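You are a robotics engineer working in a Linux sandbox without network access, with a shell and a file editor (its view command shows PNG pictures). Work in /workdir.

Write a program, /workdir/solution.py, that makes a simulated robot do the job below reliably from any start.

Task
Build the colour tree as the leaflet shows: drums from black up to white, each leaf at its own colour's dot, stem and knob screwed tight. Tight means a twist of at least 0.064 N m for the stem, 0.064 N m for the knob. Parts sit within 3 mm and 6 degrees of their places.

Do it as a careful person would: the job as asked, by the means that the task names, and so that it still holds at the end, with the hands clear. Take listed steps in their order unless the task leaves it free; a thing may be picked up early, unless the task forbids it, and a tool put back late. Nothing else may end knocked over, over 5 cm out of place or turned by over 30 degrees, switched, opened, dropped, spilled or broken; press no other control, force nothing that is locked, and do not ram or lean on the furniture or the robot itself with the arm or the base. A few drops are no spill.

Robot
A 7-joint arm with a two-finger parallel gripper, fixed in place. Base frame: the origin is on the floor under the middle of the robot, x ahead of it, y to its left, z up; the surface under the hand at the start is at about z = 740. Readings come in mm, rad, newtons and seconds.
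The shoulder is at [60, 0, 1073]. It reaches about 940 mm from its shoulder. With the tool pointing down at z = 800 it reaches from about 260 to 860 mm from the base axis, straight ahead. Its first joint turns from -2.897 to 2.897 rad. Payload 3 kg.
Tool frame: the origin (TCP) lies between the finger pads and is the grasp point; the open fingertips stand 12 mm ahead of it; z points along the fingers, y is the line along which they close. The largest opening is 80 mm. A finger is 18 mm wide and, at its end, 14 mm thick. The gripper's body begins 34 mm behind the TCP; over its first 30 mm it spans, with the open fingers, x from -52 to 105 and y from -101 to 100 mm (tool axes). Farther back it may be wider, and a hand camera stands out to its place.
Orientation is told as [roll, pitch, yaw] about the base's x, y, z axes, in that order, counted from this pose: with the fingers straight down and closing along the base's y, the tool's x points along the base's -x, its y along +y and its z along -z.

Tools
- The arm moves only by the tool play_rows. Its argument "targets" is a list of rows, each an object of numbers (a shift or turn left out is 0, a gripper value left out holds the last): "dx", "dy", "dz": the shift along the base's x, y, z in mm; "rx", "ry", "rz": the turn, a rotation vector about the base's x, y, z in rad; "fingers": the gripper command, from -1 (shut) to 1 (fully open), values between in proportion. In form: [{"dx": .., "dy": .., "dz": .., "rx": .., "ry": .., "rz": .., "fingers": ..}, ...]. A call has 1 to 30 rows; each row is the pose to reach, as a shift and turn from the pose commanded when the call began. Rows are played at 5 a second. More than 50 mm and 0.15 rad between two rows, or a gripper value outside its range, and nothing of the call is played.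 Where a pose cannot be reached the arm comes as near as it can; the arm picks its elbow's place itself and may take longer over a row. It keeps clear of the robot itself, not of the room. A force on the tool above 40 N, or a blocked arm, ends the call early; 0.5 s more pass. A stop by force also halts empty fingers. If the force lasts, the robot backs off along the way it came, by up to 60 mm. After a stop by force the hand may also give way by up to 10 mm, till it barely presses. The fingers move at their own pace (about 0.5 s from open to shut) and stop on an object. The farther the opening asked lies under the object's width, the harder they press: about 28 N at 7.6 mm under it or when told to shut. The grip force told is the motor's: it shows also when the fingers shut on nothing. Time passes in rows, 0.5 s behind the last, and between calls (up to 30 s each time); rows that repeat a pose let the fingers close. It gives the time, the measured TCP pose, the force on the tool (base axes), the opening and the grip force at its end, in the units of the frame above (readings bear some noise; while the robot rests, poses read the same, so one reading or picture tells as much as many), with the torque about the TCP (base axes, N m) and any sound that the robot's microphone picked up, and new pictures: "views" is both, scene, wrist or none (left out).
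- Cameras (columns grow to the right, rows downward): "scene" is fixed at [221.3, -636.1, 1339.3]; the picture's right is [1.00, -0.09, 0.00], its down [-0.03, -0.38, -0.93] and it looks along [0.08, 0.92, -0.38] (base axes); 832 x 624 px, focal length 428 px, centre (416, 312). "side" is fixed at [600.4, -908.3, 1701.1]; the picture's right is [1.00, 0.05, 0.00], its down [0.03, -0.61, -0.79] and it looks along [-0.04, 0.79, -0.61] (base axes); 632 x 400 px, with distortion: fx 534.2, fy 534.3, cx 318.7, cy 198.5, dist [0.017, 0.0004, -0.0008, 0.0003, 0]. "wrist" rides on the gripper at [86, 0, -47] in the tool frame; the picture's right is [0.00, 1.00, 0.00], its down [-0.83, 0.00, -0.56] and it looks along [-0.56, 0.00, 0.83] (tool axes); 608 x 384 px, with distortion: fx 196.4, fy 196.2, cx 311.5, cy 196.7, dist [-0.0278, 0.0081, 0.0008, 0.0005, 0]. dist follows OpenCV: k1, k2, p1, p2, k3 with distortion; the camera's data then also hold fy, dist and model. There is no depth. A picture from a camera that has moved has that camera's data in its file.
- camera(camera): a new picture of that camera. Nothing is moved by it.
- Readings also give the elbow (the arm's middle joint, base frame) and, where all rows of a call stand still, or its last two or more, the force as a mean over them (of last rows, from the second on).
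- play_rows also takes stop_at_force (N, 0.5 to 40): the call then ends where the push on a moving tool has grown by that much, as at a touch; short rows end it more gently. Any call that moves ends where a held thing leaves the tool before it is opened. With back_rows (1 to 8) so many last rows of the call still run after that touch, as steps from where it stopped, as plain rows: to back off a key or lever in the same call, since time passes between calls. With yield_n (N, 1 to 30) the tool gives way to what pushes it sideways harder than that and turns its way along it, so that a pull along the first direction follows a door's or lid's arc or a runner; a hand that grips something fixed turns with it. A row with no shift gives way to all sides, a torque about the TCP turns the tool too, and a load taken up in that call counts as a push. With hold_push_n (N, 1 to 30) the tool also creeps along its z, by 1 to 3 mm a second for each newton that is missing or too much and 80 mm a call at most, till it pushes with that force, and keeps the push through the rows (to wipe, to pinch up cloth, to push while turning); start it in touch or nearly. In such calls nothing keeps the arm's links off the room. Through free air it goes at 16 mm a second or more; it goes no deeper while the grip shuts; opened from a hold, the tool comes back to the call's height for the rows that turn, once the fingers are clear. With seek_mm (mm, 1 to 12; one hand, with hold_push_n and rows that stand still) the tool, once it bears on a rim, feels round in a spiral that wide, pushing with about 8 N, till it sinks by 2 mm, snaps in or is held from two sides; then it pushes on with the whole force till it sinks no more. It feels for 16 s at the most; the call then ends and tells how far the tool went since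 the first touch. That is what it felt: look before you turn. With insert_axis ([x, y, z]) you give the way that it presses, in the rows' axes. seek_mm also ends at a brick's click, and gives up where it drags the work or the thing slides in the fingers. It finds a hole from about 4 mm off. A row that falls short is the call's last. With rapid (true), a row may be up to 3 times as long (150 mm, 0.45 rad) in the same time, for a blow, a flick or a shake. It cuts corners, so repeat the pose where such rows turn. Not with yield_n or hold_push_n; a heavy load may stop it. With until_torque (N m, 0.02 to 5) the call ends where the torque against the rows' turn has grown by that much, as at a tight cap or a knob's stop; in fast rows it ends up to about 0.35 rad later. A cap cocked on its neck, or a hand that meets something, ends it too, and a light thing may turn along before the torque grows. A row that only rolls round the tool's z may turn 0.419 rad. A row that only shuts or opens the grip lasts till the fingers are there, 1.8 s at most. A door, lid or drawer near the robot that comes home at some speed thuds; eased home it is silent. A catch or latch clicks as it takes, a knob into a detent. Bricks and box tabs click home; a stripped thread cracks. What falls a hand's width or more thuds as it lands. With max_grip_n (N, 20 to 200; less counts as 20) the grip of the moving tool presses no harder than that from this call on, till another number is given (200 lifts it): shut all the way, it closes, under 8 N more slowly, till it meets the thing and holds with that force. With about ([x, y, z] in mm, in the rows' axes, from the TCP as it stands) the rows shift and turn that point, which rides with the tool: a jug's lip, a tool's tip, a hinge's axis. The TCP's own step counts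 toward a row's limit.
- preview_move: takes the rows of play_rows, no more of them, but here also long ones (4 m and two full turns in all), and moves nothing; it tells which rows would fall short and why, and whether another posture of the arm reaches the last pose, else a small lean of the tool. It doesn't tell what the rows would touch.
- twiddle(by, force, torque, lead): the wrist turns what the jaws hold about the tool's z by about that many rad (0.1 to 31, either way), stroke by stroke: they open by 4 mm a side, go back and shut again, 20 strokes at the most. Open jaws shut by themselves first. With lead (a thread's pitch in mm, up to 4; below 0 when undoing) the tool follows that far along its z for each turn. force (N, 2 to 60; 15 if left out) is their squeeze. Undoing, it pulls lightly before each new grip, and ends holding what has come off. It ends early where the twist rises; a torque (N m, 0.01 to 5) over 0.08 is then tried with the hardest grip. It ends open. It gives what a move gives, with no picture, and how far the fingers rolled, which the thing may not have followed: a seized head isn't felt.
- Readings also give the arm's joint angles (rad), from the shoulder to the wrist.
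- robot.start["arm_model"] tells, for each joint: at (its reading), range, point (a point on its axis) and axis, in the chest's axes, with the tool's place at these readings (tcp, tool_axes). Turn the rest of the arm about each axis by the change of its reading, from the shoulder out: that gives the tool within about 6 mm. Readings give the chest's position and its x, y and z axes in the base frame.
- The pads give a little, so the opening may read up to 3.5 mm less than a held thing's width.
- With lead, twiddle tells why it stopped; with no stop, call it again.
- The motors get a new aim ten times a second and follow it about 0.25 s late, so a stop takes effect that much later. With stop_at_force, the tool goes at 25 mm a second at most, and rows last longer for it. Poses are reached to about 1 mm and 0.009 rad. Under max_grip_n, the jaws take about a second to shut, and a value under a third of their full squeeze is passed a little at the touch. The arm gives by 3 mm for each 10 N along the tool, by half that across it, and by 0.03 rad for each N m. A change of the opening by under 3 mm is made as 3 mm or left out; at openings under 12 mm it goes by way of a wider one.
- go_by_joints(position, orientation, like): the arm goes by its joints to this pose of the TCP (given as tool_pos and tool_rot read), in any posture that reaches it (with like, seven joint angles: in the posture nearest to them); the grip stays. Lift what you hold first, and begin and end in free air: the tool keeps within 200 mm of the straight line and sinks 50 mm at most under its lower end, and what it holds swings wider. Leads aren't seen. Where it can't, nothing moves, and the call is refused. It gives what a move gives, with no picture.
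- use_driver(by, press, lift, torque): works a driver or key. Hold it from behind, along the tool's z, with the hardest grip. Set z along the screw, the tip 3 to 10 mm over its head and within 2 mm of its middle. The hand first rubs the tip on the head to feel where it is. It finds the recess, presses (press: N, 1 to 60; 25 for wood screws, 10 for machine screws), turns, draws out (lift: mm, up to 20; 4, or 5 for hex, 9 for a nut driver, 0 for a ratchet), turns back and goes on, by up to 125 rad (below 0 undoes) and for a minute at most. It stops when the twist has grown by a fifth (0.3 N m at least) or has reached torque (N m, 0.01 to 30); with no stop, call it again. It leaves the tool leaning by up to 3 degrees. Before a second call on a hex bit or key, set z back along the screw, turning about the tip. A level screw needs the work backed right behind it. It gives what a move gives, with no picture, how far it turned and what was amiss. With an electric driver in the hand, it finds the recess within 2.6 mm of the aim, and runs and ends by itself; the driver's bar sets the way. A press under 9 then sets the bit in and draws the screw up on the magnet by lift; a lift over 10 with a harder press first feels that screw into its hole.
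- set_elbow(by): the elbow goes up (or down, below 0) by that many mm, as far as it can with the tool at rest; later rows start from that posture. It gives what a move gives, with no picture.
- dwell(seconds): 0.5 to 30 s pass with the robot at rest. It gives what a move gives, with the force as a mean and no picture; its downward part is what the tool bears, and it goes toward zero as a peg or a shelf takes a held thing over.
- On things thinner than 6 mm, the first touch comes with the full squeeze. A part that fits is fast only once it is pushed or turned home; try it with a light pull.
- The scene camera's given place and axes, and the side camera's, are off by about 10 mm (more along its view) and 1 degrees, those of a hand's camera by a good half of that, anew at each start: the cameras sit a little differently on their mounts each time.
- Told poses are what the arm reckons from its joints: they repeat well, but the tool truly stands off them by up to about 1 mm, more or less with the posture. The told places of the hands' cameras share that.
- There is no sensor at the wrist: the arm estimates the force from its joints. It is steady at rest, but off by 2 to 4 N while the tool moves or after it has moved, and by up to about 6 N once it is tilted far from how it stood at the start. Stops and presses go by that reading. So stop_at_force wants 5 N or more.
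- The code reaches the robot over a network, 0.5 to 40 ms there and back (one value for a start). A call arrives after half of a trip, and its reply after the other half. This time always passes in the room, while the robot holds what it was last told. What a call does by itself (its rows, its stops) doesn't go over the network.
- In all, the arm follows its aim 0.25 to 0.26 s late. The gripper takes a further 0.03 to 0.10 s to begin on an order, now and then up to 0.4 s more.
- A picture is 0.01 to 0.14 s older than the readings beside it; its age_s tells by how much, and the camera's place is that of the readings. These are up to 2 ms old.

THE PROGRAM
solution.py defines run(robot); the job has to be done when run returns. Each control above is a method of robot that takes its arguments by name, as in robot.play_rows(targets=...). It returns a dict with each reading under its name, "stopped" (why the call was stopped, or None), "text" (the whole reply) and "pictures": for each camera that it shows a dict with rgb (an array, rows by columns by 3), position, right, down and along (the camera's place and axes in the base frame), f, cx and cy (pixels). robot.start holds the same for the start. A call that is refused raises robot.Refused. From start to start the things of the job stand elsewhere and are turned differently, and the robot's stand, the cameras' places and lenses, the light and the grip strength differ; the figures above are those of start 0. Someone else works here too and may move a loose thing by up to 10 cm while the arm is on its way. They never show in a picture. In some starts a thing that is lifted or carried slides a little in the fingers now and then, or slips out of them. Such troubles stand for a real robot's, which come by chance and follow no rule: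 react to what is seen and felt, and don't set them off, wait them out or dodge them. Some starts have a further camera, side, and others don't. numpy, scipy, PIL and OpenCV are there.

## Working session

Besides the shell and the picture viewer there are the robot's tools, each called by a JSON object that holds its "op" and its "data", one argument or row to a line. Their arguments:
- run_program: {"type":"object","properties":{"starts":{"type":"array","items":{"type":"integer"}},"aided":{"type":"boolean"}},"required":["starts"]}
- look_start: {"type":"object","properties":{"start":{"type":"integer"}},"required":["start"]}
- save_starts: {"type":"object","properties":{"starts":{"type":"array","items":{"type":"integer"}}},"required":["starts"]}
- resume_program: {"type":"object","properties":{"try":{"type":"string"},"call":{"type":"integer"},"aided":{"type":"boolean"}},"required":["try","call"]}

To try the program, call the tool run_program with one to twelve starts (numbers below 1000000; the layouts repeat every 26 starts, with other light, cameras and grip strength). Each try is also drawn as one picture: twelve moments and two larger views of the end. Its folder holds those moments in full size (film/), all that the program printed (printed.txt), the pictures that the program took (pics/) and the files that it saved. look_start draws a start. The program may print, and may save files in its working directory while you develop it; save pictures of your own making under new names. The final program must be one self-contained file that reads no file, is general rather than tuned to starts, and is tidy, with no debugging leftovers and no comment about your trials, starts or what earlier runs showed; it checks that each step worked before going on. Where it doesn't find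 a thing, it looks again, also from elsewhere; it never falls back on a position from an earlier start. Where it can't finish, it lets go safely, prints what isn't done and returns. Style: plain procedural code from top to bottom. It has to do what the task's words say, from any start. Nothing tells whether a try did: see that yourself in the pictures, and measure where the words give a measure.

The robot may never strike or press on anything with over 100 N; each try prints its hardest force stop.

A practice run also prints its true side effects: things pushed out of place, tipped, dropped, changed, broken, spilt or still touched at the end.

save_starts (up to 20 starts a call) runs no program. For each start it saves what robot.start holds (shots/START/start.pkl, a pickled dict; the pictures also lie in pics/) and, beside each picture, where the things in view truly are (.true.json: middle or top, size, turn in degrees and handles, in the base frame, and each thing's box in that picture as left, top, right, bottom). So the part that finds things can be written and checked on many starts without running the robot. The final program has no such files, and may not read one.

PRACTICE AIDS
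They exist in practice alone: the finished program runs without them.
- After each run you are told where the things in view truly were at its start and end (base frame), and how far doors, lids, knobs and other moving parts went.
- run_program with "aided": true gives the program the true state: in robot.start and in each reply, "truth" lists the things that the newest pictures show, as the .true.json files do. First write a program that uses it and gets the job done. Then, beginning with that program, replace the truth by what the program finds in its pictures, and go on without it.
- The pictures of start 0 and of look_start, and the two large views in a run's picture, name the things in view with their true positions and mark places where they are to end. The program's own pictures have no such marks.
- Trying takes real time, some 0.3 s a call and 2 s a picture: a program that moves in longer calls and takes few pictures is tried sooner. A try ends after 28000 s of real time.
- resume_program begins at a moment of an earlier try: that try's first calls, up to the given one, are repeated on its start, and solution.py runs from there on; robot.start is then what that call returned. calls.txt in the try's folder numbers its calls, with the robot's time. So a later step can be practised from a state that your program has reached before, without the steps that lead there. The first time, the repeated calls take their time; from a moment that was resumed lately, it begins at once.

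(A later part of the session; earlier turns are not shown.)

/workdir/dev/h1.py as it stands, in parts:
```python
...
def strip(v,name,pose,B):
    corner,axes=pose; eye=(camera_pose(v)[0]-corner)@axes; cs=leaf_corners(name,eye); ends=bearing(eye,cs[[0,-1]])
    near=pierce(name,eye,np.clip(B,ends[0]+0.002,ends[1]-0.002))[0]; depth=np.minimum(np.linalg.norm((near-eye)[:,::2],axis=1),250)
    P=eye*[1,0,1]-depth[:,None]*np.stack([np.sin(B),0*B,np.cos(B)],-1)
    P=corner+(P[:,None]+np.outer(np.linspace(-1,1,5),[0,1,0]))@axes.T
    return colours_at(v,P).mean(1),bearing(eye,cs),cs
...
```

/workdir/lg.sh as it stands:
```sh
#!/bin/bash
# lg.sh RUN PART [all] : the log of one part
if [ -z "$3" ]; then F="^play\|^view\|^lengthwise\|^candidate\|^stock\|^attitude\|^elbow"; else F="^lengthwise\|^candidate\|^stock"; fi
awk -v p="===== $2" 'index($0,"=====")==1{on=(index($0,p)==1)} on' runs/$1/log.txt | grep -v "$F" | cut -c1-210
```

{"op": "run_program", "data": {
  "starts": [1,10,12,14,15,16,19,21],
  "aided": true
}}

```text
start 1: the program ran to its end; ended at 650 s after 307 calls; force stops 0; side effects: tree drum3 on the floor; picture: runs/037_start1/film.png
truly, at the start (base frame, mm): red colour leaf middle [751.0, 128.0, 813.0], turned -120.0 degrees; orange colour leaf middle [463.0, 595.0, 813.0], turned -137.0 degrees; yellow colour leaf middle [816.0, 90.0, 813.0], turned -120.0 degrees; lime colour leaf middle [541.0, 512.0, 813.0], turned -137.0 degrees; green colour leaf middle [437.0, 623.0, 813.0], turned -137.0 degrees; teal colour leaf middle [788.0, 116.0, 813.0], turned -120.0 degrees; light blue colour leaf middle [515.0, 539.0, 813.0], turned -137.0 degrees; dark blue colour leaf middle [849.0, 70.0, 813.0], turned -120.0 degrees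; purple colour leaf middle [718.0, 147.0, 813.0], turned -120.0 degrees; pink colour leaf middle [489.0, 567.0, 813.0], turned -137.0 degrees; black drum middle [670.0, 61.0, 752.0], turned -51.0 degrees; dark grey drum middle [416.0, 413.0, 752.0], turned -11.0 degrees; mid grey drum middle [295.0, 448.0, 752.0], turned 116.0 degrees; pale grey drum middle [589.0, 16.0, 752.0], turned 132.0 degrees; white drum middle [308.0, 307.0, 752.0], turned -84.0 degrees; crown disc middle [500.0, 154.0, 747.0], turned 136.0 degrees
truly, at the end (base frame, mm): red colour leaf middle [751.0, 128.0, 813.0], turned -120.0 degrees; orange colour leaf middle [463.0, 595.0, 813.0], turned -137.0 degrees; yellow colour leaf middle [816.0, 90.0, 813.0], turned -120.0 degrees; lime colour leaf middle [541.0, 512.0, 813.0], turned -137.0 degrees; green colour leaf middle [437.0, 623.0, 813.0], turned -137.0 degrees; teal colour leaf middle [788.0, 116.0, 813.0], turned -120.0 degrees; light blue colour leaf middle [516.0, 539.0, 813.0], turned -137.0 degrees; dark blue colour leaf middle [849.0, 70.0, 813.0], turned -120.0 degrees; purple colour leaf middle [718.0, 147.0, 813.0], turned -120.0 degrees; pink colour leaf middle [489.0, 567.0, 813.0], turned -137.0 degrees; black drum middle [594.0, 311.0, 776.0], turned -18.0 degrees; dark grey drum middle [503.0, 325.0, 776.0], turned -11.0 degrees; mid grey drum middle [465.0, 206.0, 752.0], turned 71.0 degrees; pale grey drum middle [-314.0, 782.0, 19.0], turned 139.0 degrees; white drum middle [529.0, 518.0, 787.0], turned -103.0 degrees; crown disc middle [511.0, 173.0, 747.0], turned 136.0 degrees
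dark grey drum way 2 ([505.0, 323.0, 776.0], 0, [764.0, 788.0]) from [514. 325. 965.] base [594. 311.]
mid grey drum way 1 ([466.0, 205.0, 752.0], 0, [740.0, 764.0]) from [579. 308. 940.] base [594. 311.]
pale grey drum way 4 ([-314.0, 782.0, 19.0], 90, [0.0, 38.0]) from [590.  15. 800.] base [594. 311.]
white drum way 3 ([529.0, 518.0, 787.0], 90, [760.0, 814.0]) from [539. 518. 965.] base [594. 311.]
crown way 0 ([511.0, 173.0, 747.0], 0, [740.0, 754.0]) from [511. 174. 956.] base [594. 311.]

start 10: the program ran to its end; ended at 797 s after 374 calls; force stops 0; side effects: none; picture: runs/037_start10/film.png
truly, at the start (base frame, mm): red colour leaf middle [670.0, 143.0, 813.0], turned -152.0 degrees; orange colour leaf middle [326.0, 532.0, 813.0], turned -149.0 degrees; yellow colour leaf middle [706.0, 76.0, 813.0], turned -152.0 degrees; lime colour leaf middle [386.0, 435.0, 813.0], turned -149.0 degrees; green colour leaf middle [307.0, 565.0, 813.0], turned -149.0 degrees; teal colour leaf middle [695.0, 113.0, 813.0], turned -152.0 degrees; light blue colour leaf middle [366.0, 468.0, 813.0], turned -149.0 degrees; dark blue colour leaf middle [724.0, 42.0, 813.0], turned -152.0 degrees; purple colour leaf middle [652.0, 176.0, 813.0], turned -152.0 degrees; pink colour leaf middle [346.0, 500.0, 813.0], turned -149.0 degrees; black drum middle [531.0, -28.0, 752.0], turned 43.0 degrees; dark grey drum middle [300.0, 234.0, 752.0], turned -101.0 degrees; mid grey drum middle [237.0, 397.0, 752.0], turned 48.0 degrees; pale grey drum middle [462.0, 16.0, 752.0], turned 70.0 degrees; white drum middle [320.0, 326.0, 752.0], turned -103.0 degrees; crown disc middle [859.0, 30.0, 747.0], turned -64.0 degrees
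truly, at the end (base frame, mm): red colour leaf middle [670.0, 143.0, 813.0], turned -152.0 degrees; orange colour leaf middle [326.0, 532.0, 813.0], turned -149.0 degrees; yellow colour leaf middle [706.0, 76.0, 813.0], turned -152.0 degrees; lime colour leaf middle [386.0, 435.0, 813.0], turned -149.0 degrees; green colour leaf middle [307.0, 565.0, 813.0], turned -149.0 degrees; teal colour leaf middle [695.0, 113.0, 813.0], turned -152.0 degrees; light blue colour leaf middle [366.0, 468.0, 813.0], turned -149.0 degrees; dark blue colour leaf middle [724.0, 42.0, 813.0], turned -152.0 degrees; purple colour leaf middle [652.0, 176.0, 813.0], turned -152.0 degrees; pink colour leaf middle [346.0, 500.0, 813.0], turned -149.0 degrees; black drum middle [553.0, 305.0, 776.0], turned 40.0 degrees; dark grey drum middle [485.0, 304.0, 776.0], turned -135.0 degrees; mid grey drum middle [333.0, 347.0, 752.0], turned 70.0 degrees; pale grey drum middle [427.0, 8.0, 752.0], turned 83.0 degrees; white drum middle [467.0, 454.0, 759.0], turned -160.0 degrees; crown disc middle [501.0, 209.0, 771.0], turned -61.0 degrees
black drum way 2 ([553.0, 305.0, 776.0], 0, [764.0, 788.0]) from [555. 302. 965.] base [489. 275.]
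dark grey drum way 1 ([485.0, 304.0, 776.0], 180, [764.0, 788.0]) from [477. 288. 940.] base [489. 275.]
mid grey drum way 0 ([333.0, 347.0, 752.0], 180, [740.0, 764.0]) from [393. 322. 961.] base [489. 275.]
pale grey drum way 4 ([427.0, 8.0, 752.0], 0, [740.0, 764.0]) from [462.  15. 800.] base [489. 275.]
white drum way 3 ([467.0, 454.0, 759.0], 90, [734.0, 784.0]) from [438. 472. 965.] base [489. 275.]
crown way 2 ([501.0, 209.0, 771.0], 0, [764.0, 778.0]) from [501. 207. 965.] base [489. 275.]

start 12: the program ran to its end; ended at 714 s after 341 calls; force stops 0; side effects: none; picture: runs/037_start12/film.png
truly, at the start (base frame, mm): red colour leaf middle [658.0, 238.0, 813.0], turned -106.0 degrees; orange colour leaf middle [314.0, 546.0, 813.0], turned -126.0 degrees; yellow colour leaf middle [731.0, 217.0, 813.0], turned -106.0 degrees; lime colour leaf middle [406.0, 480.0, 813.0], turned -126.0 degrees; green colour leaf middle [283.0, 568.0, 813.0], turned -126.0 degrees; teal colour leaf middle [697.0, 236.0, 813.0], turned -106.0 degrees; light blue colour leaf middle [376.0, 502.0, 813.0], turned -126.0 degrees; dark blue colour leaf middle [768.0, 207.0, 813.0], turned -106.0 degrees; purple colour leaf middle [622.0, 248.0, 813.0], turned -106.0 degrees; pink colour leaf middle [345.0, 524.0, 813.0], turned -126.0 degrees; black drum middle [443.0, 123.0, 752.0], turned 119.0 degrees; dark grey drum middle [303.0, 273.0, 752.0], turned -58.0 degrees; mid grey drum middle [123.0, 542.0, 752.0], turned 126.0 degrees; pale grey drum middle [546.0, 144.0, 752.0], turned -149.0 degrees; white drum middle [215.0, 407.0, 752.0], turned 39.0 degrees; crown disc middle [660.0, 48.0, 747.0], turned -8.0 degrees
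truly, at the end (base frame, mm): red colour leaf middle [658.0, 238.0, 813.0], turned -106.0 degrees; orange colour leaf middle [314.0, 546.0, 813.0], turned -126.0 degrees; yellow colour leaf middle [731.0, 217.0, 813.0], turned -106.0 degrees; lime colour leaf middle [406.0, 480.0, 813.0], turned -126.0 degrees; green colour leaf middle [283.0, 568.0, 813.0], turned -126.0 degrees; teal colour leaf middle [697.0, 236.0, 813.0], turned -106.0 degrees; light blue colour leaf middle [376.0, 502.0, 813.0], turned -126.0 degrees; dark blue colour leaf middle [768.0, 207.0, 813.0], turned -106.0 degrees; purple colour leaf middle [622.0, 248.0, 813.0], turned -106.0 degrees; pink colour leaf middle [345.0, 524.0, 813.0], turned -126.0 degrees; black drum middle [563.0, 331.0, 783.0], turned 99.0 degrees; dark grey drum middle [292.0, 246.0, 752.0], turned -54.0 degrees; mid grey drum middle [532.0, 411.0, 783.0], turned 16.0 degrees; pale grey drum middle [589.0, 278.0, 752.0], turned -162.0 degrees; white drum middle [216.0, 411.0, 752.0], turned 39.0 degrees; crown disc middle [566.0, 233.0, 752.0], turned -43.0 degrees
black drum way 1 ([559.0, 359.0, 783.0], 90, [764.0, 802.0]) from [496. 350. 940.] base [488. 346.]
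dark grey drum way 4 ([292.0, 246.0, 752.0], 0, [740.0, 764.0]) from [303. 273. 800.] base [488. 346.]
mid grey drum way 2 ([532.0, 411.0, 783.0], 90, [758.0, 808.0]) from [553. 387. 965.] base [488. 346.]
pale grey drum way 3 ([582.0, 262.0, 752.0], 0, [740.0, 764.0]) from [587. 269. 965.] base [488. 346.]
white drum way 0 ([216.0, 411.0, 752.0], 0, [740.0, 764.0]) from [214. 408. 955.] base [488. 346.]
crown way 0 ([566.0, 233.0, 752.0], 154, [725.0, 780.0]) from [564. 215. 960.] base [488. 346.]

start 14: the program ran to its end; ended at 747 s after 347 calls; force stops 1, the hardest at 51 N; side effects: none; picture: runs/037_start14/film.png
truly, at the start (base frame, mm): red colour leaf middle [765.0, 102.0, 813.0], turned -166.0 degrees; orange colour leaf middle [316.0, 432.0, 813.0], turned -108.0 degrees; yellow colour leaf middle [783.0, 28.0, 813.0], turned -166.0 degrees; lime colour leaf middle [424.0, 396.0, 813.0], turned -108.0 degrees; green colour leaf middle [280.0, 444.0, 813.0], turned -108.0 degrees; teal colour leaf middle [782.0, 67.0, 813.0], turned -166.0 degrees; light blue colour leaf middle [388.0, 408.0, 813.0], turned -108.0 degrees; dark blue colour leaf middle [792.0, -9.0, 813.0], turned -166.0 degrees; purple colour leaf middle [756.0, 139.0, 813.0], turned -166.0 degrees; pink colour leaf middle [352.0, 420.0, 813.0], turned -108.0 degrees; black drum middle [565.0, -49.0, 752.0], turned 136.0 degrees; dark grey drum middle [335.0, 257.0, 752.0], turned -37.0 degrees; mid grey drum middle [162.0, 424.0, 752.0], turned 113.0 degrees; pale grey drum middle [607.0, 46.0, 752.0], turned 142.0 degrees; white drum middle [252.0, 314.0, 752.0], turned 23.0 degrees; crown disc middle [675.0, -135.0, 747.0], turned 82.0 degrees
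truly, at the end (base frame, mm): red colour leaf middle [765.0, 102.0, 813.0], turned -166.0 degrees; orange colour leaf middle [316.0, 432.0, 813.0], turned -108.0 degrees; yellow colour leaf middle [783.0, 28.0, 813.0], turned -166.0 degrees; lime colour leaf middle [428.0, 410.0, 813.0], turned -109.0 degrees; green colour leaf middle [280.0, 444.0, 813.0], turned -108.0 degrees; teal colour leaf middle [782.0, 67.0, 813.0], turned -166.0 degrees; light blue colour leaf middle [392.0, 422.0, 813.0], turned -108.0 degrees; dark blue colour leaf middle [792.0, -9.0, 813.0], turned -166.0 degrees; purple colour leaf middle [758.0, 139.0, 813.0], turned -166.0 degrees; pink colour leaf middle [352.0, 420.0, 813.0], turned -108.0 degrees; black drum middle [523.0, 240.0, 776.0], turned 171.0 degrees; dark grey drum middle [318.0, 234.0, 759.0], turned -34.0 degrees; mid grey drum middle [409.0, 129.0, 752.0], turned 97.0 degrees; pale grey drum middle [643.0, 204.0, 759.0], turned -111.0 degrees; white drum middle [433.0, 273.0, 776.0], turned 26.0 degrees; crown disc middle [805.0, -2.0, 886.0], turned 82.0 degrees
dark grey drum way 4 ([318.0, 234.0, 759.0], 90, [732.0, 786.0]) from [336. 258. 800.] base [524. 241.]
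mid grey drum way 1 ([409.0, 129.0, 752.0], 0, [740.0, 764.0]) from [525. 225. 940.] base [524. 241.]
pale grey drum way 3 ([643.0, 204.0, 759.0], 90, [734.0, 784.0]) from [757. 110. 965.] base [524. 241.]
white drum way 0 ([433.0, 273.0, 776.0], 0, [764.0, 788.0]) from [430. 266. 962.] base [524. 241.]
crown way 3 ([805.0, -2.0, 886.0], 0, [879.0, 893.0]) from [803.   1. 965.] base [524. 241.]

start 15: the program ran to its end; ended at 720 s after 338 calls; force stops 1, the hardest at 40 N; side effects: none; picture: runs/037_start15/film.png
truly, at the start (base frame, mm): red colour leaf middle [789.0, 166.0, 813.0], turned -150.0 degrees; orange colour leaf middle [406.0, 519.0, 813.0], turned -142.0 degrees; yellow colour leaf middle [827.0, 100.0, 813.0], turned -150.0 degrees; lime colour leaf middle [477.0, 430.0, 813.0], turned -142.0 degrees; green colour leaf middle [383.0, 549.0, 813.0], turned -142.0 degrees; teal colour leaf middle [816.0, 137.0, 813.0], turned -150.0 degrees; light blue colour leaf middle [453.0, 460.0, 813.0], turned -142.0 degrees; dark blue colour leaf middle [846.0, 67.0, 813.0], turned -150.0 degrees; purple colour leaf middle [770.0, 198.0, 813.0], turned -150.0 degrees; pink colour leaf middle [430.0, 490.0, 813.0], turned -142.0 degrees; black drum middle [631.0, -23.0, 752.0], turned 20.0 degrees; dark grey drum middle [382.0, 318.0, 752.0], turned 127.0 degrees; mid grey drum middle [315.0, 448.0, 752.0], turned -139.0 degrees; pale grey drum middle [425.0, 153.0, 752.0], turned -11.0 degrees; white drum middle [291.0, 324.0, 752.0], turned 72.0 degrees; crown disc middle [716.0, -168.0, 747.0], turned 21.0 degrees
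truly, at the end (base frame, mm): red colour leaf middle [789.0, 166.0, 813.0], turned -150.0 degrees; orange colour leaf middle [406.0, 520.0, 813.0], turned -142.0 degrees; yellow colour leaf middle [827.0, 100.0, 813.0], turned -150.0 degrees; lime colour leaf middle [479.0, 433.0, 813.0], turned -142.0 degrees; green colour leaf middle [383.0, 549.0, 813.0], turned -142.0 degrees; teal colour leaf middle [816.0, 137.0, 813.0], turned -150.0 degrees; light blue colour leaf middle [453.0, 460.0, 813.0], turned -142.0 degrees; dark blue colour leaf middle [846.0, 67.0, 813.0], turned -150.0 degrees; purple colour leaf middle [770.0, 198.0, 813.0], turned -150.0 degrees; pink colour leaf middle [430.0, 490.0, 813.0], turned -142.0 degrees; black drum middle [608.0, 17.0, 752.0], turned 25.0 degrees; dark grey drum middle [333.0, 352.0, 752.0], turned 25.0 degrees; mid grey drum middle [424.0, 516.0, 787.0], turned -145.0 degrees; pale grey drum middle [635.0, 255.0, 776.0], turned -12.0 degrees; white drum middle [502.0, 289.0, 783.0], turned 151.0 degrees; crown disc middle [675.0, -52.0, 747.0], turned 17.0 degrees
black drum way 0 ([608.0, 17.0, 752.0], 0, [740.0, 764.0]) from [618.  26. 957.] base [558. 276.]
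dark grey drum way 4 ([333.0, 352.0, 752.0], 180, [740.0, 764.0]) from [381. 318. 800.] base [558. 276.]
mid grey drum way 3 ([424.0, 516.0, 787.0], 90, [768.0, 806.0]) from [431. 504. 965.] base [558. 276.]
pale grey drum way 2 ([635.0, 255.0, 776.0], 0, [764.0, 788.0]) from [634. 255. 965.] base [558. 276.]
white drum way 1 ([502.0, 289.0, 783.0], 90, [764.0, 802.0]) from [544. 285. 940.] base [558. 276.]
crown way 0 ([675.0, -52.0, 747.0], 0, [740.0, 754.0]) from [672. -44. 957.] base [558. 276.]

start 16: the program ran to its end; ended at 743 s after 354 calls; force stops 0; side effects: none; picture: runs/037_start16/film.png
truly, at the start (base frame, mm): red colour leaf middle [624.0, 195.0, 813.0], turned -131.0 degrees; orange colour leaf middle [328.0, 628.0, 813.0], turned -140.0 degrees; yellow colour leaf middle [682.0, 145.0, 813.0], turned -131.0 degrees; lime colour leaf middle [401.0, 541.0, 813.0], turned -140.0 degrees; green colour leaf middle [303.0, 657.0, 813.0], turned -140.0 degrees; teal colour leaf middle [659.0, 176.0, 813.0], turned -131.0 degrees; light blue colour leaf middle [377.0, 570.0, 813.0], turned -140.0 degrees; dark blue colour leaf middle [711.0, 120.0, 813.0], turned -131.0 degrees; purple colour leaf middle [595.0, 219.0, 813.0], turned -131.0 degrees; pink colour leaf middle [352.0, 599.0, 813.0], turned -140.0 degrees; black drum middle [542.0, 107.0, 752.0], turned 50.0 degrees; dark grey drum middle [239.0, 328.0, 752.0], turned -173.0 degrees; mid grey drum middle [251.0, 422.0, 752.0], turned -176.0 degrees; pale grey drum middle [480.0, 80.0, 752.0], turned 137.0 degrees; white drum middle [151.0, 415.0, 752.0], turned 78.0 degrees; crown disc middle [382.0, 188.0, 747.0], turned -157.0 degrees
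truly, at the end (base frame, mm): red colour leaf middle [624.0, 195.0, 813.0], turned -131.0 degrees; orange colour leaf middle [328.0, 628.0, 813.0], turned -140.0 degrees; yellow colour leaf middle [682.0, 145.0, 813.0], turned -131.0 degrees; lime colour leaf middle [402.0, 540.0, 813.0], turned -140.0 degrees; green colour leaf middle [303.0, 657.0, 813.0], turned -140.0 degrees; teal colour leaf middle [659.0, 176.0, 813.0], turned -131.0 degrees; light blue colour leaf middle [377.0, 570.0, 813.0], turned -140.0 degrees; dark blue colour leaf middle [711.0, 120.0, 813.0], turned -131.0 degrees; purple colour leaf middle [595.0, 219.0, 813.0], turned -131.0 degrees; pink colour leaf middle [352.0, 599.0, 813.0], turned -140.0 degrees; black drum middle [483.0, 277.0, 776.0], turned 47.0 degrees; dark grey drum middle [390.0, 560.0, 787.0], turned -143.0 degrees; mid grey drum middle [178.0, 348.0, 759.0], turned -114.0 degrees; pale grey drum middle [576.0, 336.0, 776.0], turned -106.0 degrees; white drum middle [324.0, 327.0, 752.0], turned 84.0 degrees; crown disc middle [566.0, 387.0, 783.0], turned -163.0 degrees
black drum way 0 ([483.0, 277.0, 776.0], 0, [764.0, 788.0]) from [504. 267. 961.] base [487. 346.]
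dark grey drum way 3 ([390.0, 560.0, 787.0], 90, [760.0, 814.0]) from [402. 546. 965.] base [487. 346.]
mid grey drum way 4 ([178.0, 348.0, 759.0], 90, [734.0, 784.0]) from [251. 422. 800.] base [487. 346.]
pale grey drum way 2 ([575.0, 342.0, 776.0], 180, [764.0, 788.0]) from [488. 292. 965.] base [487. 346.]
white drum way 1 ([324.0, 327.0, 752.0], 180, [740.0, 764.0]) from [476. 345. 940.] base [487. 346.]
crown way 2 ([566.0, 387.0, 783.0], 21, [764.0, 802.0]) from [573. 377. 965.] base [487. 346.]

start 19: the program ran to its end; ended at 986 s after 426 calls; force stops 0; side effects: none; picture: runs/037_start19/film.png
truly, at the start (base frame, mm): red colour leaf middle [810.0, 177.0, 813.0], turned -96.0 degrees; orange colour leaf middle [467.0, 566.0, 813.0], turned -120.0 degrees; yellow colour leaf middle [885.0, 170.0, 813.0], turned -95.0 degrees; lime colour leaf middle [565.0, 508.0, 813.0], turned -120.0 degrees; green colour leaf middle [434.0, 585.0, 813.0], turned -120.0 degrees; teal colour leaf middle [848.0, 182.0, 813.0], turned -96.0 degrees; light blue colour leaf middle [532.0, 528.0, 813.0], turned -120.0 degrees; dark blue colour leaf middle [923.0, 166.0, 813.0], turned -96.0 degrees; purple colour leaf middle [772.0, 181.0, 813.0], turned -96.0 degrees; pink colour leaf middle [499.0, 547.0, 813.0], turned -120.0 degrees; black drum middle [770.0, -3.0, 752.0], turned -149.0 degrees; dark grey drum middle [386.0, 285.0, 752.0], turned 155.0 degrees; mid grey drum middle [356.0, 424.0, 752.0], turned 19.0 degrees; pale grey drum middle [686.0, 103.0, 752.0], turned -172.0 degrees; white drum middle [472.0, 347.0, 752.0], turned 62.0 degrees; crown disc middle [873.0, -16.0, 747.0], turned -143.0 degrees
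truly, at the end (base frame, mm): red colour leaf middle [810.0, 178.0, 813.0], turned -96.0 degrees; orange colour leaf middle [467.0, 566.0, 813.0], turned -120.0 degrees; yellow colour leaf middle [886.0, 170.0, 813.0], turned -96.0 degrees; lime colour leaf middle [565.0, 508.0, 813.0], turned -120.0 degrees; green colour leaf middle [434.0, 585.0, 813.0], turned -120.0 degrees; teal colour leaf middle [849.0, 182.0, 813.0], turned -96.0 degrees; light blue colour leaf middle [532.0, 527.0, 813.0], turned -120.0 degrees; dark blue colour leaf middle [924.0, 166.0, 813.0], turned -96.0 degrees; purple colour leaf middle [773.0, 189.0, 813.0], turned -96.0 degrees; pink colour leaf middle [499.0, 547.0, 813.0], turned -120.0 degrees; black drum middle [679.0, 345.0, 776.0], turned -148.0 degrees; dark grey drum middle [572.0, 220.0, 783.0], turned 130.0 degrees; mid grey drum middle [312.0, 443.0, 752.0], turned 9.0 degrees; pale grey drum middle [636.0, 39.0, 752.0], turned -76.0 degrees; white drum middle [565.0, 541.0, 787.0], turned 60.0 degrees; crown disc middle [552.0, 321.0, 771.0], turned -144.0 degrees
black drum way 2 ([679.0, 345.0, 776.0], 0, [764.0, 788.0]) from [673. 327. 965.] base [630. 276.]
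dark grey drum way 1 ([572.0, 220.0, 783.0], 90, [764.0, 802.0]) from [624. 265. 940.] base [630. 276.]
pale grey drum way 4 ([636.0, 39.0, 752.0], 0, [740.0, 764.0]) from [687. 103. 800.] base [630. 276.]
white drum way 3 ([565.0, 541.0, 787.0], 90, [768.0, 806.0]) from [558. 545. 965.] base [630. 276.]
crown way 2 ([552.0, 321.0, 771.0], 0, [764.0, 778.0]) from [554. 323. 965.] base [630. 276.]

start 21: the program crashed; ended at 620 s after 297 calls; force stops 0; side effects: none; picture: runs/037_start21/film.png
truly, at the start (base frame, mm): red colour leaf middle [703.0, 232.0, 813.0], turned -102.0 degrees; orange colour leaf middle [385.0, 607.0, 813.0], turned -100.0 degrees; yellow colour leaf middle [777.0, 216.0, 813.0], turned -102.0 degrees; lime colour leaf middle [497.0, 587.0, 813.0], turned -100.0 degrees; green colour leaf middle [348.0, 614.0, 813.0], turned -100.0 degrees; teal colour leaf middle [742.0, 232.0, 813.0], turned -102.0 degrees; light blue colour leaf middle [460.0, 594.0, 813.0], turned -100.0 degrees; dark blue colour leaf middle [815.0, 208.0, 813.0], turned -102.0 degrees; purple colour leaf middle [666.0, 240.0, 813.0], turned -102.0 degrees; pink colour leaf middle [423.0, 600.0, 813.0], turned -100.0 degrees; black drum middle [605.0, 42.0, 752.0], turned -111.0 degrees; dark grey drum middle [267.0, 487.0, 752.0], turned -6.0 degrees; mid grey drum middle [166.0, 534.0, 752.0], turned -28.0 degrees; pale grey drum middle [514.0, 172.0, 752.0], turned 9.0 degrees; white drum middle [296.0, 414.0, 752.0], turned 137.0 degrees; crown disc middle [926.0, 100.0, 747.0], turned 123.0 degrees
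truly, at the end (base frame, mm): red colour leaf middle [703.0, 232.0, 813.0], turned -102.0 degrees; orange colour leaf middle [385.0, 607.0, 813.0], turned -100.0 degrees; yellow colour leaf middle [777.0, 216.0, 813.0], turned -102.0 degrees; lime colour leaf middle [497.0, 587.0, 813.0], turned -100.0 degrees; green colour leaf middle [348.0, 614.0, 813.0], turned -100.0 degrees; teal colour leaf middle [742.0, 232.0, 813.0], turned -102.0 degrees; light blue colour leaf middle [460.0, 594.0, 813.0], turned -100.0 degrees; dark blue colour leaf middle [815.0, 208.0, 813.0], turned -102.0 degrees; purple colour leaf middle [666.0, 240.0, 813.0], turned -102.0 degrees; pink colour leaf middle [423.0, 600.0, 813.0], turned -100.0 degrees; black drum middle [605.0, 42.0, 752.0], turned -111.0 degrees; dark grey drum middle [267.0, 487.0, 752.0], turned -6.0 degrees; mid grey drum middle [166.0, 534.0, 752.0], turned -28.0 degrees; pale grey drum middle [514.0, 172.0, 752.0], turned 9.0 degrees; white drum middle [296.0, 414.0, 752.0], turned 137.0 degrees; crown disc middle [926.0, 100.0, 747.0], turned 123.0 degrees
Traceback (most recent call last):
  File "solution.py", line 1885, in run
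    install('stem')
    ~~~~~~~^^^^^^^^
  File "solution.py", line 1811, in install
    if fit(name):
       ~~~^^^^^^
  File "solution.py", line 1194, in fit_stem
    pick_round('stem')
    ~~~~~~~~~~^^^^^^^^
  File "solution.py", line 1083, in pick_round
    raise Stuck(f'the {name} could not be picked up')
<run_path>.Stuck: the stem could not be picked up
```

```bash
cd /workdir; grep -v "^play\|^view\|^elbow" runs/037_start21/log.txt | cut -c1-260 | head -50; echo; ./lg.sh 037_start19 "mid grey" | grep -v "^true" | head -30
```

```text
calibration [523.765 380.824   0.158   5.85   -4.511  -1.569   0.007   0.002   0.001   0.483] 0.078 [10, 10, 10, 10, 10, 10]
candidate drum 0.542 [514.865 171.124 740.   ] 1.304
candidate drum 0.519 [296.265 413.224 740.   ] 1.525
candidate drum 0.475 [605.865  41.124 740.   ] 0.286
candidate drum 0.414 [268.065 485.724 740.   ] 0.606
candidate drum 0.39 [167.165 533.724 740.   ] 1.039
candidate knob 0.378 [725.165 -17.376 740.   ] 0.306
candidate holder 0.213 [189.065 635.424 740.   ] 1.435
candidate crown 0.208 [924.765  98.724 740.   ] 0.421
stock {'black drum': array([605.86513498,  41.12386401, 740.        ]), 'dark grey drum': array([268.06513498, 485.72386401, 740.        ]), 'mid grey drum': array([167.16513498, 533.72386401, 740.        ]), 'pale grey drum': array([514.86513498, 171.12386401
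===== stem 63.9
attitude [1.763 0.    0.   ] 30.0 129.578
sight stem [188.265 638.324 740.   ] [-0.8  2.9  0. ] 0.403
sight stem [188.065 639.524 740.   ] [-0.2  1.2  0. ] 0.356
held stem [ -0.828   0.    143.797] 11.2
attitude [1.08 0.   0.  ] 30.0 126.081
base [523.668 380.949   0.158] [-0.097  0.126 -0.   ] 10 10 0.099
slid stem 14.503
in hand stem [  3.      0.772 150.3  ] [ -0.828   0.    150.3  ] 0.316
felt stem 0 763.6 [-1.7, -0.6, 0.6] True
felt stem 0 763.494 [-0.1, -0.7, 1.0] True
felt stem 0 763.3 [-0.8, -1.3, 0.2] True
base [523.443 380.941   0.158] [-0.225 -0.008 -0.   ] 10 10 0.111
slid stem -0.992
in hand stem [  6.776  -2.917 149.324] [  3.002  -0.004 149.308] 0.334
felt stem 0 763.972 [-0.1, -0.4, 0.9] True
felt stem 0 763.798 [-2.0, -1.5, 1.7] True
felt stem 0 763.575 [0.3, -0.7, 1.2] True
base [523.494 380.966   0.158] [0.051 0.025 0.   ] 10 10 0.102
slid stem -0.615
in hand stem [ 11.527  -2.781 148.695] [  6.776  -0.003 148.7  ] 0.312
felt stem 1.5 763.979 [-1.1, -0.7, 0.6] True
felt stem 1.5 763.735 [-1.1, -0.6, -0.1] True
felt stem 1.5 763.3 [-0.8, -0.8, 0.9] True
base [523.629 380.822   0.158] [ 0.135 -0.144  0.   ] 10 10 0.127
slid stem -0.699
in hand stem [ 15.436  -2.877 148.015] [ 11.527  -0.006 148.001] 0.314
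felt stem -1.5 763.824 [-1.7, -1.0, -0.3] True
felt stem -1.5 763.346 [-0.7, -1.4, 0.6] True
felt stem -1.5 762.592 [-0.6, -1.2, 2.4] True
base [523.729 381.022   0.158] [ 0.1    0.201 -0.   ] 10 10 0.079
slid stem -1.34
in hand stem [ 21.645  -1.76  146.678] [ 15.434  -0.007 146.67 ] 0.279
felt stem 3 763.731 [0.5, -0.6, -0.2] True
felt stem 3 763.134 [-0.7, 0.0, 0.9] True
felt stem 3 762.431 [-0.3, -0.4, 0.2] True
base [523.523 380.529   0.158] [-0.206 -0.493  0.   ] 10 10 0.105
slid stem -1.869
in hand stem [ 28.617  -2.02  144.804] [ 21.644  -0.011 144.8  ] 0.26
felt stem -3 764.1 [-0.8, -1.2, 0.3] True

===== mid grey drum
sight mid grey drum [356.537 424.706 740.   ] [-0.2  0.3  0. ] 0.387
sight mid grey drum [356.637 425.306 740.   ] [0.1 0.6 0. ] 0.29
held mid grey drum [-0.51   0.    14.999] 39.4
sight mid grey drum [349.937 433.706 740.   ] [-6.7  8.4  0. ] 0.062
sight mid grey drum [350.037 433.306 740.   ] [-6.6  8.   0. ] 0.055
sight mid grey drum [348.637 428.206 740.   ] [-8.   2.9  0. ] 0.04
sight mid grey drum [350.837 434.406 740.   ] [-5.8  9.1  0. ] 0.058
```

View /workdir/runs/037_start21/film.png

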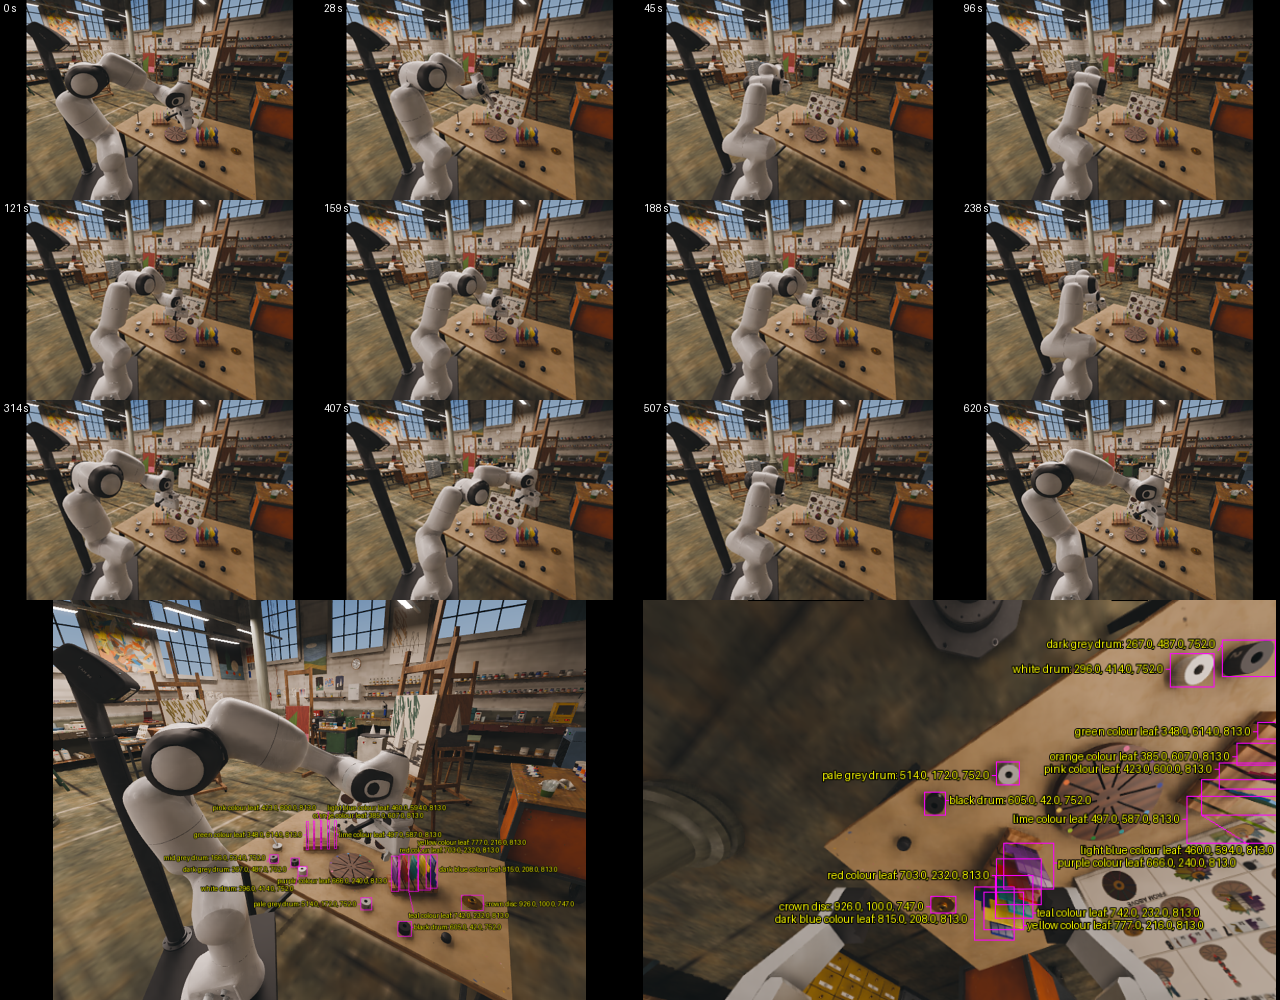

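```bash
cd /workdir; cat > dev/slips.py <<'EOF'
import glob,re,collections
C=collections.Counter(); N=collections.Counter(); L=collections.Counter(); S=collections.defaultdict(list)
seen=set()
for f in sorted(glob.glob('runs/0[1-9]*/log.txt')):
    now=None; first=False
    for l in open(f):
        if l.startswith('====='):
            now=re.sub(r' [\d.]+$','',l[6:].strip()); k='drum' if 'drum' in now else now if now in('stem','knob','crown') else 'leaf'; N[k]+=1; first=True
        elif now and l.startswith('slid '):
            v=float(l.split()[-1])
            if v>2.5 and first: S[k].append((round(v),f[5:-8]))
            first=False
        elif now and 'left the tool' in l: L[k]+=1
print(N,L)
for k,v in S.items(): print(k,len(v),v[-14:])
EOF
python3 dev/slips.py; grep -v "^play\|^view\|^elbow\|^candid\|^stock" runs/037_start21/log.txt | cut -c1-200 | sed -n 42,60p;  ./lg.sh 037_start21 stem all | grep -v "^view"| sed -n 8,24p | cut -c1-180
```

```text
Counter({'leaf': 497, 'drum': 351, 'stem': 75, 'crown': 38, 'knob': 30}) Counter({'leaf': 19, 'drum': 13, 'crown': 3})
leaf 30 [(4, '023_start6'), (9, '024_start0'), (4, '024_start0'), (4, '024_start0'), (6, '024_start0'), (6, '024_start25'), (7, '024_start29'), (7, '024_start30'), (3, '024_start7'), (4, '024_start7'), (17, '025_start17'), (15, '025_start30'), (26, '025_start62'), (12, '034_start9')]
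crown 1 [(6, '024_start29')]
knob 1 [(4, '024_start29')]
drum 2 [(15, '024_start7'), (6, '034_start4')]
stem 1 [(15, '037_start21')]
felt stem -3 762.861 [-0.5, -1.2, 0.4] True
felt stem -3 761.9 [-0.6, 0.3, 0.7] True
attitude [1.763 0.    0.   ] 30.0 129.6
sight stem [188.323 638.129 740.   ] [-0.6  2.7  0. ] 0.422
sight stem [187.723 639.229 740.   ] [-0.6  1.1  0. ] 0.35
held stem [ -0.705   0.    144.199] 0.0
attitude [1.763 0.    0.   ] 30.0 129.717
sight stem [188.323 638.129 740.   ] [-0.5  2.8  0. ] 0.402
sight stem [188.223 638.629 740.   ] [-0.1  0.5  0. ] 0.357
held stem [  0.07  -0.   143.9 ] 0.0
attitude [1.763 0.    0.   ] 30.0 129.62
sight stem [188.123 637.829 740.   ] [-0.7  2.4  0. ] 0.393
sight stem [187.723 639.129 740.   ] [-0.4  1.3  0. ] 0.335
held stem [ -0.292   0.    143.599] 0.0
attitude [1.763 0.    0.   ] 30.0 129.774
sight stem [188.223 638.129 740.   ] [-0.8  2.9  0. ] 0.415
sight stem [187.823 639.529 740.   ] [-0.4  1.4  0. ] 0.349
held stem [  0.708  -0.    143.897] 0.0
attitude [1.763 0.    0.   ] 30.0 129.697
play [188.2 638.3 919.6] [1.764 0.002 0.005] err [-0.065 -0.024 -0.4  ] F [0.0, -1.7, 0.2] 32.8  t 101.7 q3 -0.047
sight stem [188.065 639.524 740.   ] [-0.2  1.2  0. ] 0.356
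play [188.5 639.3 909.8] [ 1.764 -0.007  0.002] err [ 0.435 -0.224 -0.2  ] F [-0.5, -0.4, 1.5] 21.8  t 103.0 q3 -0.044
play [188.  639.3 883.6] [ 1.764 -0.004 -0.007] err [-0.065 -0.224 -0.4  ] F [-0.5, -0.4, 1.1] 21.8  t 105.1 q3 -0.042
held stem [ -0.828   0.    143.797] 11.2
play [187.7 639.4 908.3] [ 1.765  0.005 -0.004] err [-0.3  0.  -0.5] F [-0.2, -0.6, -0.8] 10.9  t 107.6 q3 -0.038
play [ 187.7  639.2 1034.8] [ 1.763  0.003 -0.004] err [ 0.  -0.2 -0.2] F [-0.6, -1.1, -1.5] 10.9  t 108.7 q3 -0.063
attitude [1.08 0.   0.  ] 30.0 126.081
play [ 524.   379.9 1035.4] [ 1.082 -0.005 -0.002] err [ 0.625 -0.194  0.6  ] F [0.0, -0.8, -1.2] 10.9  t 111.3 q3 -0.394
elbow [ 0.679  0.187  0.009  1.923 -0.002  1.028 -0.396] [ 524.7  380.  1035.3] [ 1.084 -0.003 -0.002] 112.8
play [522.7 379.8 921.6] [ 1.075 -0.002  0.   ] err [-0.675 -0.294 -0.197] F [-0.1, -1.6, 0.0] 10.9  t 114.3 q3 0.017
play [523.  379.8 920.1] [1.075 0.    0.   ] err [-0.375 -0.294  0.303] F [0.2, -1.0, 0.3] 10.9  t 115.5 q3 0.017
base [523.668 380.949   0.158] [-0.097  0.126 -0.   ] 10 10 0.099
play [514.1 385.2 916.1] [ 1.084 -0.002  0.   ] err [-0.359  0.268  0.303] F [-1.0, -1.8, -1.2] 10.9  t 116.5 q3 0.024
play [514.3 385.4 914.3] [1.084 0.    0.   ] err [-0.159  0.468 20.503] F [-1.5, -0.8, 0.3] 10.9 stopped in row 3: the force on the tool changed by as much a t 117.6 q3 0.024
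slid stem 14.503
play [514.6 385.2 918.3] [ 1.084 -0.002  0.   ] err [0.141 0.268 0.   ] F [0.2, -1.3, -1.3] 10.9  t 118.3 q3 0.026
```

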